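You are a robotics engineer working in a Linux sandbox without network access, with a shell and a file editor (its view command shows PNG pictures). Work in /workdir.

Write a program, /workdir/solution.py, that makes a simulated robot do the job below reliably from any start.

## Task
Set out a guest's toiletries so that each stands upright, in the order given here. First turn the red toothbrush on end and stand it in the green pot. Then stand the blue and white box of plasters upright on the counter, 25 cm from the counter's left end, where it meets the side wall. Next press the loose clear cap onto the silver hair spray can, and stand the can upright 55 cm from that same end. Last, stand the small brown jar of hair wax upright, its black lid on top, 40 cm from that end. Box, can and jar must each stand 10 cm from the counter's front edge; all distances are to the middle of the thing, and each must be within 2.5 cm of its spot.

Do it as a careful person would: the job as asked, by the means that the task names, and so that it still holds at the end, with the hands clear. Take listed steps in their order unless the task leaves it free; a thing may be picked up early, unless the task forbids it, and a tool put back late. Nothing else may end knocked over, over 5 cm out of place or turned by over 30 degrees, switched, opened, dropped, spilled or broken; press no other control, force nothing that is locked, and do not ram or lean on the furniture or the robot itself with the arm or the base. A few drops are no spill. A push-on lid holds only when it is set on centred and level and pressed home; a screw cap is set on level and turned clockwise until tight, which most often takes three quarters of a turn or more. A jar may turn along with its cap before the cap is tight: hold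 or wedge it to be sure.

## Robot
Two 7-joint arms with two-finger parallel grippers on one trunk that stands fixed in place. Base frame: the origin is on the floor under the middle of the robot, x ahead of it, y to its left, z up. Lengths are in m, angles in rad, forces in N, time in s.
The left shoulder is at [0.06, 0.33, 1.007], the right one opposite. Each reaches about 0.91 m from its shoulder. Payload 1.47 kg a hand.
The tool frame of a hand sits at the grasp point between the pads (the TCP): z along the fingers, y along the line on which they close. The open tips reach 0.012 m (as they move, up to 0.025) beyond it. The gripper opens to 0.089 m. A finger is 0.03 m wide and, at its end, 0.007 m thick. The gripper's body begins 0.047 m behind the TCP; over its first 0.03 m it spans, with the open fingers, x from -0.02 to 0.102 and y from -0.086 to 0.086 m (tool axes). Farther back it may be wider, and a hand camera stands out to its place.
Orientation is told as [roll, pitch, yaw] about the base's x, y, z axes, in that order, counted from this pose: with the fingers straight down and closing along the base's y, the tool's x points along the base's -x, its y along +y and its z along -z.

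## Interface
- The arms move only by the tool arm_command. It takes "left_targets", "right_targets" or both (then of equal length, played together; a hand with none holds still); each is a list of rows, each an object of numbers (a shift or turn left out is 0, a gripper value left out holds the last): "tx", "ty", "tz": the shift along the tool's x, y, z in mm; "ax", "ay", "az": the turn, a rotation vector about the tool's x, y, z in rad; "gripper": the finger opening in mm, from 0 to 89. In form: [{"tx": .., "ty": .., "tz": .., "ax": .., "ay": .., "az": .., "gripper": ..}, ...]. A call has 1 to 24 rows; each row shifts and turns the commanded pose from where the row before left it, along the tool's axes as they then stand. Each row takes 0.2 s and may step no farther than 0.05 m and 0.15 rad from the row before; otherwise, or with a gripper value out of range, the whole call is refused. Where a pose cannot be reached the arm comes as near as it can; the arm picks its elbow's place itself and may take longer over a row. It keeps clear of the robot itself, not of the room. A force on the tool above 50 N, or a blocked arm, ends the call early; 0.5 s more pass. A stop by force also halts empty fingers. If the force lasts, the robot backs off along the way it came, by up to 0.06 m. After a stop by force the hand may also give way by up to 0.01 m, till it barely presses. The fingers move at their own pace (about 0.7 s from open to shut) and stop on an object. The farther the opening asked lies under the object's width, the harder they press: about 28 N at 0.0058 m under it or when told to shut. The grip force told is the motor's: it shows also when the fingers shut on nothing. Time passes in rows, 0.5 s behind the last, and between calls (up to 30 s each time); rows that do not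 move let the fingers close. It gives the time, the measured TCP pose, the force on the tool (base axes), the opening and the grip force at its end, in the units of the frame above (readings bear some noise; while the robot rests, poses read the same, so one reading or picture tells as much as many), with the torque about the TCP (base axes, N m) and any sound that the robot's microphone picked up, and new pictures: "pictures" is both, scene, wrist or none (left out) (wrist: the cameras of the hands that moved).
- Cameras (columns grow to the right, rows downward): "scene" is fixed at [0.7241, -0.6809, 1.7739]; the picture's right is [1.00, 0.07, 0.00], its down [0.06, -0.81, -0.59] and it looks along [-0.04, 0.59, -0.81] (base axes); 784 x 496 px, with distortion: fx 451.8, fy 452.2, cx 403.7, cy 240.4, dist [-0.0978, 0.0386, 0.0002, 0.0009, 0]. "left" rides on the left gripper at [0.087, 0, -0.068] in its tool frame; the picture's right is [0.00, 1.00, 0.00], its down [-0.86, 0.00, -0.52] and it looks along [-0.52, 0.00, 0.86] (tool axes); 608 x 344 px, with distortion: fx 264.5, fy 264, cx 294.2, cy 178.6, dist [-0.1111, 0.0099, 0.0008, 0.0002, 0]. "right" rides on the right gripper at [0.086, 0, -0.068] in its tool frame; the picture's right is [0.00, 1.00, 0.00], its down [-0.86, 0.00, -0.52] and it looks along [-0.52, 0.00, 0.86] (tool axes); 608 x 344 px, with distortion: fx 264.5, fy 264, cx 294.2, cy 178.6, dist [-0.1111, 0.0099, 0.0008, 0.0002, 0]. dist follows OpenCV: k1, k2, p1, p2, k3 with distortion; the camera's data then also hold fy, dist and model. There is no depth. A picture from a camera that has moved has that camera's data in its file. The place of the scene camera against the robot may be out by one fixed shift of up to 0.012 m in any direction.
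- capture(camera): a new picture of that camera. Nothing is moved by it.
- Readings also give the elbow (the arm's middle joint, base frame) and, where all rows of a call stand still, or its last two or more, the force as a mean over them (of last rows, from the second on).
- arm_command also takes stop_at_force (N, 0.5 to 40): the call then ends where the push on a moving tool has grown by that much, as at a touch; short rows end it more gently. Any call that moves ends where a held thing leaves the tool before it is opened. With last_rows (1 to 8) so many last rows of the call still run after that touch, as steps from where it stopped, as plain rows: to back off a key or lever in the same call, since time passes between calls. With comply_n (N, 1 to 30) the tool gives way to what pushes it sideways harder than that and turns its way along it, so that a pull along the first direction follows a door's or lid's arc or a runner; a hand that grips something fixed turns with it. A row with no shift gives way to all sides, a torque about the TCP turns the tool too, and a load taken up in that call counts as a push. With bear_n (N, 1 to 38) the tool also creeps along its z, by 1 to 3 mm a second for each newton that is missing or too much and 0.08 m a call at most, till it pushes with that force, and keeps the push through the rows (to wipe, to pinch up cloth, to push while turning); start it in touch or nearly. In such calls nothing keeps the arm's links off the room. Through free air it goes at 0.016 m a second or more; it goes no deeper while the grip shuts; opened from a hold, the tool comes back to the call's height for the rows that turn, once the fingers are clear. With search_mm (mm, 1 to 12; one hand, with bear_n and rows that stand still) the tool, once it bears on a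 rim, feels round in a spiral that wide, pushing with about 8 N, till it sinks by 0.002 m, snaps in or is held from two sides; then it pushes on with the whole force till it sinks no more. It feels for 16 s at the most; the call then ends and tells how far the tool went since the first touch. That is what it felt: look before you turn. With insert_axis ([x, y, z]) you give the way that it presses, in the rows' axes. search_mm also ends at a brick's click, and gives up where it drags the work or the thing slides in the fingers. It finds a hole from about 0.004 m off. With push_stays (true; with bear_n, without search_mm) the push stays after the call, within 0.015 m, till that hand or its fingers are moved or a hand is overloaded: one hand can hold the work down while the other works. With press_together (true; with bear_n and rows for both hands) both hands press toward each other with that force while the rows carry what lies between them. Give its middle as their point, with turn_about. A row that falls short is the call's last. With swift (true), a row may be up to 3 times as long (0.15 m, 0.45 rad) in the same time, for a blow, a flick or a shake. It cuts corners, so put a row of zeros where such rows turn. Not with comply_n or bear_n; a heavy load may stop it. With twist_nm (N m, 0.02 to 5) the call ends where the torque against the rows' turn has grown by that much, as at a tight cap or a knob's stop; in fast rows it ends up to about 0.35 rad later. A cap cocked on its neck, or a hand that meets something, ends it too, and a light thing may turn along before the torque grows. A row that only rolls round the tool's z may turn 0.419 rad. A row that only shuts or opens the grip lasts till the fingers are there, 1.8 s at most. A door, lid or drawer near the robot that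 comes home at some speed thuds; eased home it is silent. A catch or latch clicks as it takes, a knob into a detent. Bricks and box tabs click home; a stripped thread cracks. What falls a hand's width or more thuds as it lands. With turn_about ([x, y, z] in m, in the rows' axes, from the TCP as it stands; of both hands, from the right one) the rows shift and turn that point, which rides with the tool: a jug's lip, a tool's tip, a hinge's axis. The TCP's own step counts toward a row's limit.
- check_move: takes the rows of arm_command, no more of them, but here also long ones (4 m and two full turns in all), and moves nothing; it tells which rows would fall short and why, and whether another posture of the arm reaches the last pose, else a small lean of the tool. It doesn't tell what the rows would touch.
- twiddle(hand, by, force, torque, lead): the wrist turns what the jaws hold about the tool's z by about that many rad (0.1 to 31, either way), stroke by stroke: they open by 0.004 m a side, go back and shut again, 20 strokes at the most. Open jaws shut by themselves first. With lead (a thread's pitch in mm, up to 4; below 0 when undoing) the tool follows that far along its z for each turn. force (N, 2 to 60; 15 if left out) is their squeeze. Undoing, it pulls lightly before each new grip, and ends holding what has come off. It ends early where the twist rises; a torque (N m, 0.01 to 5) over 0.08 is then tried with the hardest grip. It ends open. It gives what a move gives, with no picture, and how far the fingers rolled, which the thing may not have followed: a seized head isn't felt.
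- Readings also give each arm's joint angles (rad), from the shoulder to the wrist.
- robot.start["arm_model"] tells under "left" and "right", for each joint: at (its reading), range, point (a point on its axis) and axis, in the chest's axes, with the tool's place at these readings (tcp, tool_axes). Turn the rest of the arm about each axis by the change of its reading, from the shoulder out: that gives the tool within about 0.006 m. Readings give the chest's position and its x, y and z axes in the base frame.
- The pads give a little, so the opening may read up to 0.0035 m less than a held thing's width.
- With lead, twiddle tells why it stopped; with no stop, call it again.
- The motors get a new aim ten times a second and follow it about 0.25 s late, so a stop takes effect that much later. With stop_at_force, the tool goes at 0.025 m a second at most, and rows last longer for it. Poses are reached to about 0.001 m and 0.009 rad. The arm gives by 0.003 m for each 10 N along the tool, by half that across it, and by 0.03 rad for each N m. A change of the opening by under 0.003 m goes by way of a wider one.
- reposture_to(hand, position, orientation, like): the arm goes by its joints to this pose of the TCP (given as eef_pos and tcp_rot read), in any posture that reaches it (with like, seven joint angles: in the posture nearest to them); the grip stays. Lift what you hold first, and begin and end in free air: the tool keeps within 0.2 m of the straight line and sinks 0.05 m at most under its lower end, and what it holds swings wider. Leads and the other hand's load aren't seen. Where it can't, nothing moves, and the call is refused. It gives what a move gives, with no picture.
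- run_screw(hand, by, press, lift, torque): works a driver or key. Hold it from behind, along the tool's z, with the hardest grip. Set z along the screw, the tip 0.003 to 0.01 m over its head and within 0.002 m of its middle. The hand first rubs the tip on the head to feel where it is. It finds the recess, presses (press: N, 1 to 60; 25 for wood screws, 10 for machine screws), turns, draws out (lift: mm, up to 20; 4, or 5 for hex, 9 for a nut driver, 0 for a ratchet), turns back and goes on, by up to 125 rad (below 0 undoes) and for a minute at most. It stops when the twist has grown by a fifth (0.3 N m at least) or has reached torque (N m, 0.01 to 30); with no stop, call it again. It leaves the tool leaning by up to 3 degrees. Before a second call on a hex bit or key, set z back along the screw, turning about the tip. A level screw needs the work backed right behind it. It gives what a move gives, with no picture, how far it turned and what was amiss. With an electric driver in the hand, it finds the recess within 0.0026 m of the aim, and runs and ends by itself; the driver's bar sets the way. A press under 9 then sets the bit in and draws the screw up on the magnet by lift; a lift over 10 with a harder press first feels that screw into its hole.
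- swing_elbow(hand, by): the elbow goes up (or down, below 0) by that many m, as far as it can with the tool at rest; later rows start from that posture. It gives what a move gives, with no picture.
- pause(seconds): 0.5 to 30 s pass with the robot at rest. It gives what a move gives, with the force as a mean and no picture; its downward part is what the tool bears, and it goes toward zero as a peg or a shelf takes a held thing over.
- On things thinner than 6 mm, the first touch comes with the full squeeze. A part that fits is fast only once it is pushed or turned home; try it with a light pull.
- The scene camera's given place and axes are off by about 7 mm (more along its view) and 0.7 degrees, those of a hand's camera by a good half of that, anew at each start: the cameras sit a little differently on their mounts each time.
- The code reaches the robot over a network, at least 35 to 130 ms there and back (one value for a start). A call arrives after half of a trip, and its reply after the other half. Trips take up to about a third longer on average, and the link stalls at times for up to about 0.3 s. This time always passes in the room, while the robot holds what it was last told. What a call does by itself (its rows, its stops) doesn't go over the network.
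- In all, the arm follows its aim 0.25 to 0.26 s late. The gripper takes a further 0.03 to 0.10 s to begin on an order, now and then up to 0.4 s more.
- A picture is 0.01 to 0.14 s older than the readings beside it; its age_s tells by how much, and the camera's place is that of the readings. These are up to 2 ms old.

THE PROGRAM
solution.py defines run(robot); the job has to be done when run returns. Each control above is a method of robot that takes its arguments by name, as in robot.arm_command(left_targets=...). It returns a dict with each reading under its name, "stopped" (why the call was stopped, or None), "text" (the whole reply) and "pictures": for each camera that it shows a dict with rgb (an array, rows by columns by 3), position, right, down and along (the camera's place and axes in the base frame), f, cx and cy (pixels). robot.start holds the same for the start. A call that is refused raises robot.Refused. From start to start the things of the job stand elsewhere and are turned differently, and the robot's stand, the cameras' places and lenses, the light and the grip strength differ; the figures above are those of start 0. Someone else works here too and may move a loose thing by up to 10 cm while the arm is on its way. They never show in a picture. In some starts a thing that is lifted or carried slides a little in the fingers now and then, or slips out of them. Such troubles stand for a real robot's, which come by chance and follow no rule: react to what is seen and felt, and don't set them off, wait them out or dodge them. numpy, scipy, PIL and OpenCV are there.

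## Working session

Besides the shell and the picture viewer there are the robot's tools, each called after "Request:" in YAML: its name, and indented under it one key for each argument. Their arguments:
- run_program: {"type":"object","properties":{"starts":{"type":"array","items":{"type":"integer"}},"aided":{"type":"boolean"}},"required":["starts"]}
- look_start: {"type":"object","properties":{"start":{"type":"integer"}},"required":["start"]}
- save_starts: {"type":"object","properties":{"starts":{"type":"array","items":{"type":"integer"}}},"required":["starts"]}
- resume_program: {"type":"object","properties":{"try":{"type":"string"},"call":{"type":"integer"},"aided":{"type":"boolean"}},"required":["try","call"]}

Start 0 reads:
t: 0.0
left_eef_pos: [0.3619, 0.1497, 1.1852]
left_tcp_rot: [0.0, 0.0, 0.0]
left_force: [0.0, 0.0, -0.1]
left_wrist_torque: [0.02, -0.01, -0.02]
left_finger_gap: 0.0887
left_finger_force: 0.1
left_joint angles: [0.44, -0.347, 0.073, 1.756, 0.024, 1.733, -2.63]
left_elbow: [0.0157, 0.3471, 1.2978]
right_eef_pos: [0.3409, -0.1922, 1.2274]
right_tcp_rot: [0.0, 0.0, 0.0]
right_force: [0.3, 0.3, 0.2]
right_wrist_torque: [-0.02, 0.02, 0.03]
right_finger_gap: 0.0886
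right_finger_force: 0.1
right_joint angles: [1.229, -0.483, -0.471, 1.658, -0.225, 1.913, -2.414]
right_elbow: [0.0499, -0.4266, 1.2884]
chest position: [0.0, -0.0, 1.007]
chest axes: [[1.0, -0.0002, 0.0], [0.0002, 1.0, 0.0], [0.0, 0.0, 1.0]]
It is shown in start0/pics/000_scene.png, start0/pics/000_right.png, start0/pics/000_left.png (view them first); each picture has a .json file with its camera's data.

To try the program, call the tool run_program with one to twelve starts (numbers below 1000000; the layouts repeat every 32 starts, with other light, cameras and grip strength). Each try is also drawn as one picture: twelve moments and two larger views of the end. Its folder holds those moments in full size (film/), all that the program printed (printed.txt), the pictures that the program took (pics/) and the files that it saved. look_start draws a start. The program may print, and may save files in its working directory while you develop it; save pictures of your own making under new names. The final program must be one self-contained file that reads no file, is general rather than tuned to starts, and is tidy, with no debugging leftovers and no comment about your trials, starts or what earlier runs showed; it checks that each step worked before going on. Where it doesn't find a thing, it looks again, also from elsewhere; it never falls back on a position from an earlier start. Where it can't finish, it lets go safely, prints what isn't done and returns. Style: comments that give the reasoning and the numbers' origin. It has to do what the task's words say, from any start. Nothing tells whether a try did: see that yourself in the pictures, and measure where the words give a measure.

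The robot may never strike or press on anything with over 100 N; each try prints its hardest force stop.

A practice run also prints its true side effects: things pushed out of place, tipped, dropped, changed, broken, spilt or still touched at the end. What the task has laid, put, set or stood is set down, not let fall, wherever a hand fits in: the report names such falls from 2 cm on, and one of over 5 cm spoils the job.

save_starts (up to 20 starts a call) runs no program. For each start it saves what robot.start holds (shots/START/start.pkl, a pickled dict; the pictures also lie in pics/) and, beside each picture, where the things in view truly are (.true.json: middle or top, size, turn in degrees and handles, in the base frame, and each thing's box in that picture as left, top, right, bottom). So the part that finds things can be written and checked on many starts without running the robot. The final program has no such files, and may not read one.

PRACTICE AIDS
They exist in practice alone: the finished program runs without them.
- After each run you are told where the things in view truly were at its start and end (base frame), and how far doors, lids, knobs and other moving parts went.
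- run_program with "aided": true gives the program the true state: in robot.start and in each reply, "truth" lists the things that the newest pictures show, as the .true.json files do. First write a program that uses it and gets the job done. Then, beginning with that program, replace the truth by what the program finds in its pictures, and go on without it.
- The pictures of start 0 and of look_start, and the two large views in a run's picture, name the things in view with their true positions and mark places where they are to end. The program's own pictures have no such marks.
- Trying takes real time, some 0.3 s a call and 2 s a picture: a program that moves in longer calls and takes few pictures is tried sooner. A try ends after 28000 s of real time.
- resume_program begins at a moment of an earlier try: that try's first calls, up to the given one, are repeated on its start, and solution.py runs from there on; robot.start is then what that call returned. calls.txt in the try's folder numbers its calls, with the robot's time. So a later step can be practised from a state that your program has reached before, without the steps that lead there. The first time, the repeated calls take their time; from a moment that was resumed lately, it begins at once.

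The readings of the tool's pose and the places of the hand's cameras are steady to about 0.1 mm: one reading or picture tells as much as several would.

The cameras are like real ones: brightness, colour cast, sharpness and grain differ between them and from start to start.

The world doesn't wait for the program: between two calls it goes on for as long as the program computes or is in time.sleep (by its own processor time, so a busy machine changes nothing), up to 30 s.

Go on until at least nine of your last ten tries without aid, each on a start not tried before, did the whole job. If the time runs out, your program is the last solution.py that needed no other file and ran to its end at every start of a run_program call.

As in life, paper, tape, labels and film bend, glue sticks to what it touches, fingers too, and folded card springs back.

```bash
cd /workdir; ls -laR . | head -50; cat start0/pics/*.json; nproc; free -g; python3 -c "import cv2, scipy, numpy; print(cv2.__version__, scipy.__version__, numpy.__version__)"; pip list 2>/dev/null
```

```text
.:
total 16
drwxr-xr-x  4 agent agent 4096 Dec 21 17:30 .
drwxr-xr-x 22 root  root  4096 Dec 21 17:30 ..
drwxr-xr-x  2 agent agent 4096 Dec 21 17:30 pics
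drwxr-xr-x  3 agent agent 4096 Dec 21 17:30 start0

./pics:
total 8
drwxr-xr-x 2 agent agent 4096 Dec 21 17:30 .
drwxr-xr-x 4 agent agent 4096 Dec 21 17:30 ..

./start0:
total 12
drwxr-xr-x 3 agent agent 4096 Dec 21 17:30 .
drwxr-xr-x 4 agent agent 4096 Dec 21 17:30 ..
drwxr-xr-x 2 agent agent 4096 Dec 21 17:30 pics

./start0/pics:
total 1012
drwxr-xr-x 2 agent agent   4096 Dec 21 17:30 .
drwxr-xr-x 3 agent agent   4096 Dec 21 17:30 ..
-rw-r--r-- 1 agent agent    275 Jan  1  1970 000_left.json
-rw-r--r-- 1 agent agent 252429 Jan  1  1970 000_left.png
-rw-r--r-- 1 agent agent    274 Jan  1  1970 000_right.json
-rw-r--r-- 1 agent agent 265668 Jan  1  1970 000_right.png
-rw-r--r-- 1 agent agent    274 Jan  1  1970 000_scene.json
-rw-r--r-- 1 agent agent 492340 Jan  1  1970 000_scene.png
{"position": [0.2761, 0.1488, 1.2541], "right": [-0.0008, 1.0, -0.0005], "down": [0.8568, 0.0009, 0.5156], "along": [0.5156, -0.0001, -0.8568], "f": 264.5, "cx": 294.2, "cy": 178.6, "fy": 264.0, "dist": [-0.1111, 0.0099, 0.0008, 0.0002, 0], "model": "radial", "age_s": 0.129}{"position": [0.2555, -0.1926, 1.2962], "right": [-0.0005, 1.0, 0.0002], "down": [0.8566, 0.0004, 0.5159], "along": [0.5159, 0.0004, -0.8566], "f": 264.5, "cx": 294.2, "cy": 178.6, "fy": 264.0, "dist": [-0.1111, 0.0099, 0.0008, 0.0002, 0], "model": "radial", "age_s": 0.122}{"position": [0.7241, -0.6809, 1.7739], "right": [0.9974, 0.072, 0.0], "down": [0.0582, -0.807, -0.5877], "along": [-0.0423, 0.5862, -0.8091], "f": 451.8, "cx": 403.7, "cy": 240.4, "fy": 452.2, "dist": [-0.0978, 0.0386, 0.0002, 0.0009, 0], "model": "radial", "age_s": 0.122}2
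               total        used        free      shared  buff/cache   available
Mem:               3           0           3           0           0           3
Swap:              0           0           0
4.12.0 1.16.1 2.3.5
```

View /workdir/start0/pics/000_scene.png

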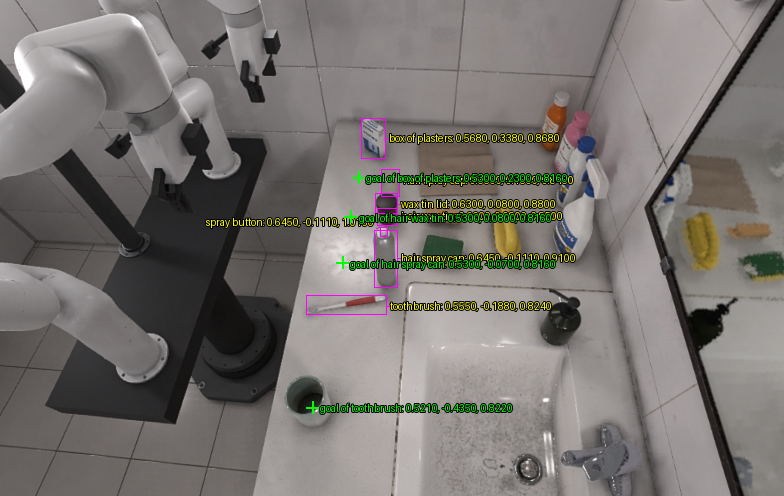

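View /workdir/start0/pics/000_right.png

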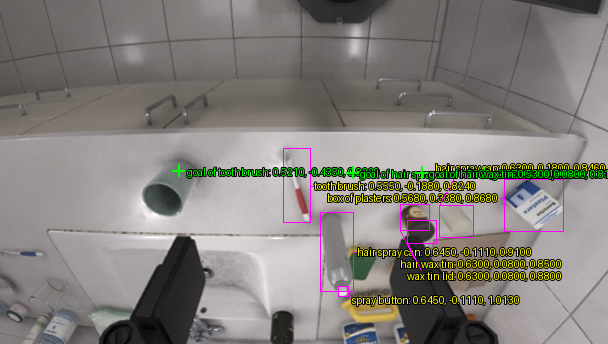

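View /workdir/start0/pics/000_left.png

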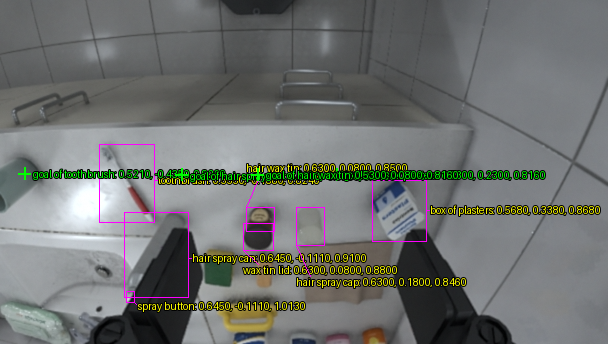

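Request:
save_starts:
  starts: [0,1,2,3,4,5,6,7,8,9,10,11,12,13,14,15]

```text
shots/0: start.pkl, pics/000_scene.true.json, pics/000_right.true.json, pics/000_left.true.json
shots/1: start.pkl, pics/000_scene.true.json, pics/000_right.true.json, pics/000_left.true.json
shots/2: start.pkl, pics/000_scene.true.json, pics/000_right.true.json, pics/000_left.true.json
shots/3: start.pkl, pics/000_scene.true.json, pics/000_right.true.json, pics/000_left.true.json
shots/4: start.pkl, pics/000_scene.true.json, pics/000_right.true.json, pics/000_left.true.json
shots/5: start.pkl, pics/000_scene.true.json, pics/000_right.true.json, pics/000_left.true.json
shots/6: start.pkl, pics/000_scene.true.json, pics/000_right.true.json, pics/000_left.true.json
shots/7: start.pkl, pics/000_scene.true.json, pics/000_right.true.json, pics/000_left.true.json
shots/8: start.pkl, pics/000_scene.true.json, pics/000_right.true.json, pics/000_left.true.json
shots/9: start.pkl, pics/000_scene.true.json, pics/000_right.true.json, pics/000_left.true.json
shots/10: start.pkl, pics/000_scene.true.json, pics/000_right.true.json, pics/000_left.true.json
shots/11: start.pkl, pics/000_scene.true.json, pics/000_right.true.json, pics/000_left.true.json
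shots/12: start.pkl, pics/000_scene.true.json, pics/000_right.true.json, pics/000_left.true.json
shots/13: start.pkl, pics/000_scene.true.json, pics/000_right.true.json, pics/000_left.true.json
shots/14: start.pkl, pics/000_scene.true.json, pics/000_right.true.json, pics/000_left.true.json
shots/15: start.pkl, pics/000_scene.true.json, pics/000_right.true.json, pics/000_left.true.json
```

```bash
cd /workdir; ls -R shots/0; cat shots/0/pics/000_scene.true.json; echo; python3 -c "
import pickle
s=pickle.load(open('shots/0/start.pkl','rb'))
for k,v in s.items():
    if k=='pictures':
        for c,p in v.items(): print(c,{a:(b if a!='rgb' else b.shape) for a,b in p.items()})
    else: print(k,repr(v))
"
```

```text
shots/0:
pics
start.pkl

shots/0/pics:
000_left.json
000_left.png
000_left.true.json
000_right.json
000_right.png
000_right.true.json
000_scene.json
000_scene.png
000_scene.true.json
{"time_s": 0.0, "things": [{"name": "toothbrush", "centre": [0.555, -0.188, 0.824], "size": [0.19, 0.015, 0.017], "yaw": -165.0, "tilt": 0, "foot_top_z": [0.816, 0.833], "handles": [[0.592, -0.178, 0.82]], "box": [306, 295, 386, 314]}, {"name": "toothbrush pot", "top": [0.521, -0.435, 0.822], "size": [0.056, 0.056], "yaw": 84.0}, {"name": "box of plasters", "centre": [0.568, 0.338, 0.868], "size": [0.072, 0.026, 0.105], "yaw": -40.0, "tilt": 0, "foot_top_z": [0.816, 0.921], "box": [361, 118, 385, 158]}, {"name": "short counter", "top": [0.815, 0.17, 0.816], "size": [0.58, 0.74], "yaw": -90.0}, {"name": "hair spray can", "centre": [0.645, -0.111, 0.91], "size": [0.046, 0.046, 0.188], "yaw": -167.0, "tilt": 0, "foot_top_z": [0.816, 1.004], "box": [374, 230, 397, 287]}, {"name": "hair wax tin", "centre": [0.63, 0.08, 0.85], "size": [0.052, 0.052, 0.068], "yaw": -90.0, "tilt": 0, "foot_top_z":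 [0.816, 0.884], "box": [377, 208, 397, 225]}, {"name": "spray button", "centre": [0.645, -0.111, 1.013], "handles": [[0.645, -0.111, 1.019]], "moves": "slides", "axis": [0.0, 0.0, -1.0], "now": -0.0, "shut_open": [0.0, 0.003], "box": [380, 227, 387, 236]}, {"name": "wax tin lid", "centre": [0.63, 0.08, 0.88], "size": [0.056, 0.056, 0.016], "yaw": -90.0, "tilt": 0, "foot_top_z": [0.872, 0.888], "box": [375, 193, 397, 213]}, {"name": "hair spray cap", "centre": [0.63, 0.18, 0.846], "size": [0.052, 0.052, 0.06], "yaw": -90.0, "tilt": 0, "foot_top_z": [0.816, 0.876], "box": [381, 169, 399, 196]}]}
stopped None
text 't: 0.0\nleft_eef_pos: [0.3619, 0.1497, 1.1852]\nleft_tcp_rot: [0.0, 0.0, 0.0]\nleft_force: [0.0, 0.0, -0.1]\nleft_wrist_torque: [0.02, -0.01, -0.02]\nleft_finger_gap: 0.0887\nleft_finger_force: 0.1\nleft_joint angles: [0.44, -0.347, 0.073, 1.756, 0.024, 1.733, -2.63]\nleft_elbow: [0.0157, 0.3471, 1.2978]\nright_eef_pos: [0.3409, -0.1922, 1.2274]\nright_tcp_rot: [0.0, 0.0, 0.0]\nright_force: [0.3, 0.3, 0.2]\nright_wrist_torque: [-0.02, 0.02, 0.03]\nright_finger_gap: 0.0886\nright_finger_force: 0.1\nright_joint angles: [1.229, -0.483, -0.471, 1.658, -0.225, 1.913, -2.414]\nright_elbow: [0.0499, -0.4266, 1.2884]\nchest position: [0.0, -0.0, 1.007]\nchest axes: [[1.0, -0.0002, 0.0], [0.0002, 1.0, 0.0], [0.0, 0.0, 1.0]]'
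t 0.0
left_eef_pos [0.3619, 0.1497, 1.1852]
left_tcp_rot [0.0, 0.0, 0.0]
left_force [0.0, 0.0, -0.1]
left_wrist_torque [0.02, -0.01, -0.02]
left_finger_gap 0.0887
left_finger_force 0.1
left_joint angles [0.44, -0.347, 0.073, 1.756, 0.024, 1.733, -2.63]
left_elbow [0.0157, 0.3471, 1.2978]
right_eef_pos [0.3409, -0.1922, 1.2274]
right_tcp_rot [0.0, 0.0, 0.0]
right_force [0.3, 0.3, 0.2]
right_wrist_torque [-0.02, 0.02, 0.03]
right_finger_gap 0.0886
right_finger_force 0.1
right_joint angles [1.229, -0.483, -0.471, 1.658, -0.225, 1.913, -2.414]
right_elbow [0.0499, -0.4266, 1.2884]
chest position [0.0, -0.0, 1.007]
chest axes [[1.0, -0.0002, 0.0], [0.0002, 1.0, 0.0], [0.0, 0.0, 1.0]]
scene {'position': array([ 0.7241, -0.6809,  1.7739]), 'right': array([0.9974, 0.072 , 0.    ]), 'down': array([ 0.0582, -0.807 , -0.5877]), 'along': array([-0.0423,  0.5862, -0.8091]), 'f': 451.8, 'cx': 403.7, 'cy': 240.4, 'fy': 452.2, 'dist': array([-0.0978,  0.0386,  0.0002,  0.0009,  0.    ]), 'model': 'radial', 'age_s': 0.122, 'rgb': (496, 784, 3)}
right {'position': array([ 0.2555, -0.1926,  1.2962]), 'right': array([-5.e-04,  1.e+00,  2.e-04]), 'down': array([8.566e-01, 4.000e-04, 5.159e-01]), 'along': array([ 5.159e-01,  4.000e-04, -8.566e-01]), 'f': 264.5, 'cx': 294.2, 'cy': 178.6, 'fy': 264.0, 'dist': array([-0.1111,  0.0099,  0.0008,  0.0002,  0.    ]), 'model': 'radial', 'age_s': 0.122, 'rgb': (344, 608, 3)}
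left {'position': array([0.2761, 0.1488, 1.2541]), 'right': array([-8.e-04,  1.e+00, -5.e-04]), 'down': array([0.8568, 0.0009, 0.5156]), 'along': array([ 5.156e-01, -1.000e-04, -8.568e-01]), 'f': 264.5, 'cx': 294.2, 'cy': 178.6, 'fy': 264.0, 'dist': array([-0.1111,  0.0099,  0.0008,  0.0002,  0.    ]), 'model': 'radial', 'age_s': 0.129, 'rgb': (344, 608, 3)}
arm_model {'left': {'at': [0.4393, -0.34715, 0.07261, 1.7551, 0.02513, 1.73294, -2.63004], 'range': [[-3.05433, 3.05433], [-2.02458, 2.05949], [-3.05433, 3.05433], [-0.05236, 3.15905], [-3.05433, 3.05433], [-1.65806, 3.10669], [-3.05433, 3.05433]], 'point': [[0.06, 0.33, 0.0], [0.06, 0.33, 0.0], [-0.0302, 0.3724, 0.2755], [0.0127, 0.348, 0.2933], [0.2956, 0.187, 0.4251], [0.2956, 0.187, 0.4251], [0.3618, 0.1497, 0.3281]], 'axis': [[0.0, 0.0, -1.0], [0.4253, 0.905, 0.0], [0.308, -0.1447, -0.9403], [0.4859, 0.8736, 0.0247], [-0.8605, 0.4832, -0.1614], [0.4896, 0.8719, 0.0], [0.0, 0.0, 1.0]], 'slides': [False, False, False, False, False, False, False], 'tcp': [0.3618, 0.1497, 0.1783], 'tool_axes': [[-1.0, 0.0001, 0.0], [0.0001, 1.0, 0.0], [0.0, 0.0, -1.0]]}, 'right': {'at': [1.22819, -0.48346, -0.47141, 1.65719, -0.22602, 1.91306, -2.41449], 'range': [[-3.05433, 3.05433], [-2.02458, 2.05949], [-3.05433, 3.05433], [-0.05236, 3.15905], [-3.05433, 3.05433], [-1.65806, 3.10669], [-3.05433, 3.05433]], 'point': [[0.06, -0.33, 0.0], [0.06, -0.33, 0.0], [0.0142, -0.4583, 0.2594], [0.0506, -0.4273, 0.2812], [0.2842, -0.2427, 0.4674], [0.2842, -0.2427, 0.4674], [0.341, -0.1922, 0.3704]], 'axis': [[0.0, 0.0, 1.0], [-0.9419, 0.336, 0.0], [-0.1562, -0.4378, 0.8854], [-0.704, 0.6781, 0.2111], [0.7037, 0.626, 0.3361], [-0.6646, 0.7472, 0.0001], [0.0003, 0.0003, -1.0]], 'slides': [False, False, False, False, False, False, False], 'tcp':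 [0.3411, -0.1921, 0.2206], 'tool_axes': [[-1.0, 0.0001, -0.0003], [0.0001, 1.0, 0.0003], [0.0003, 0.0003, -1.0]]}}
```

View /workdir/shots/0/pics/000_scene.png

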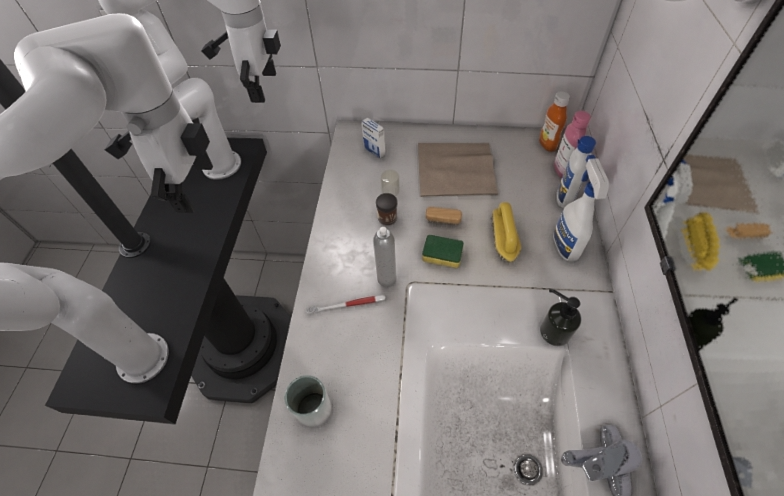

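Request:
save_starts:
  starts: [16,17,18,19,20,21,22,23,24,25,26,27,28,29,30,31]

```text
shots/16: start.pkl, pics/000_scene.true.json, pics/000_right.true.json, pics/000_left.true.json
shots/17: start.pkl, pics/000_scene.true.json, pics/000_right.true.json, pics/000_left.true.json
shots/18: start.pkl, pics/000_scene.true.json, pics/000_right.true.json, pics/000_left.true.json
shots/19: start.pkl, pics/000_scene.true.json, pics/000_right.true.json, pics/000_left.true.json
shots/20: start.pkl, pics/000_scene.true.json, pics/000_right.true.json, pics/000_left.true.json
shots/21: start.pkl, pics/000_scene.true.json, pics/000_right.true.json, pics/000_left.true.json
shots/22: start.pkl, pics/000_scene.true.json, pics/000_right.true.json, pics/000_left.true.json
shots/23: start.pkl, pics/000_scene.true.json, pics/000_right.true.json, pics/000_left.true.json
shots/24: start.pkl, pics/000_scene.true.json, pics/000_right.true.json, pics/000_left.true.json
shots/25: start.pkl, pics/000_scene.true.json, pics/000_right.true.json, pics/000_left.true.json
shots/26: start.pkl, pics/000_scene.true.json, pics/000_right.true.json, pics/000_left.true.json
shots/27: start.pkl, pics/000_scene.true.json, pics/000_right.true.json, pics/000_left.true.json
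shots/28: start.pkl, pics/000_scene.true.json, pics/000_right.true.json, pics/000_left.true.json
shots/29: start.pkl, pics/000_scene.true.json, pics/000_right.true.json, pics/000_left.true.json
shots/30: start.pkl, pics/000_scene.true.json, pics/000_right.true.json, pics/000_left.true.json
shots/31: start.pkl, pics/000_scene.true.json, pics/000_right.true.json, pics/000_left.true.json
```

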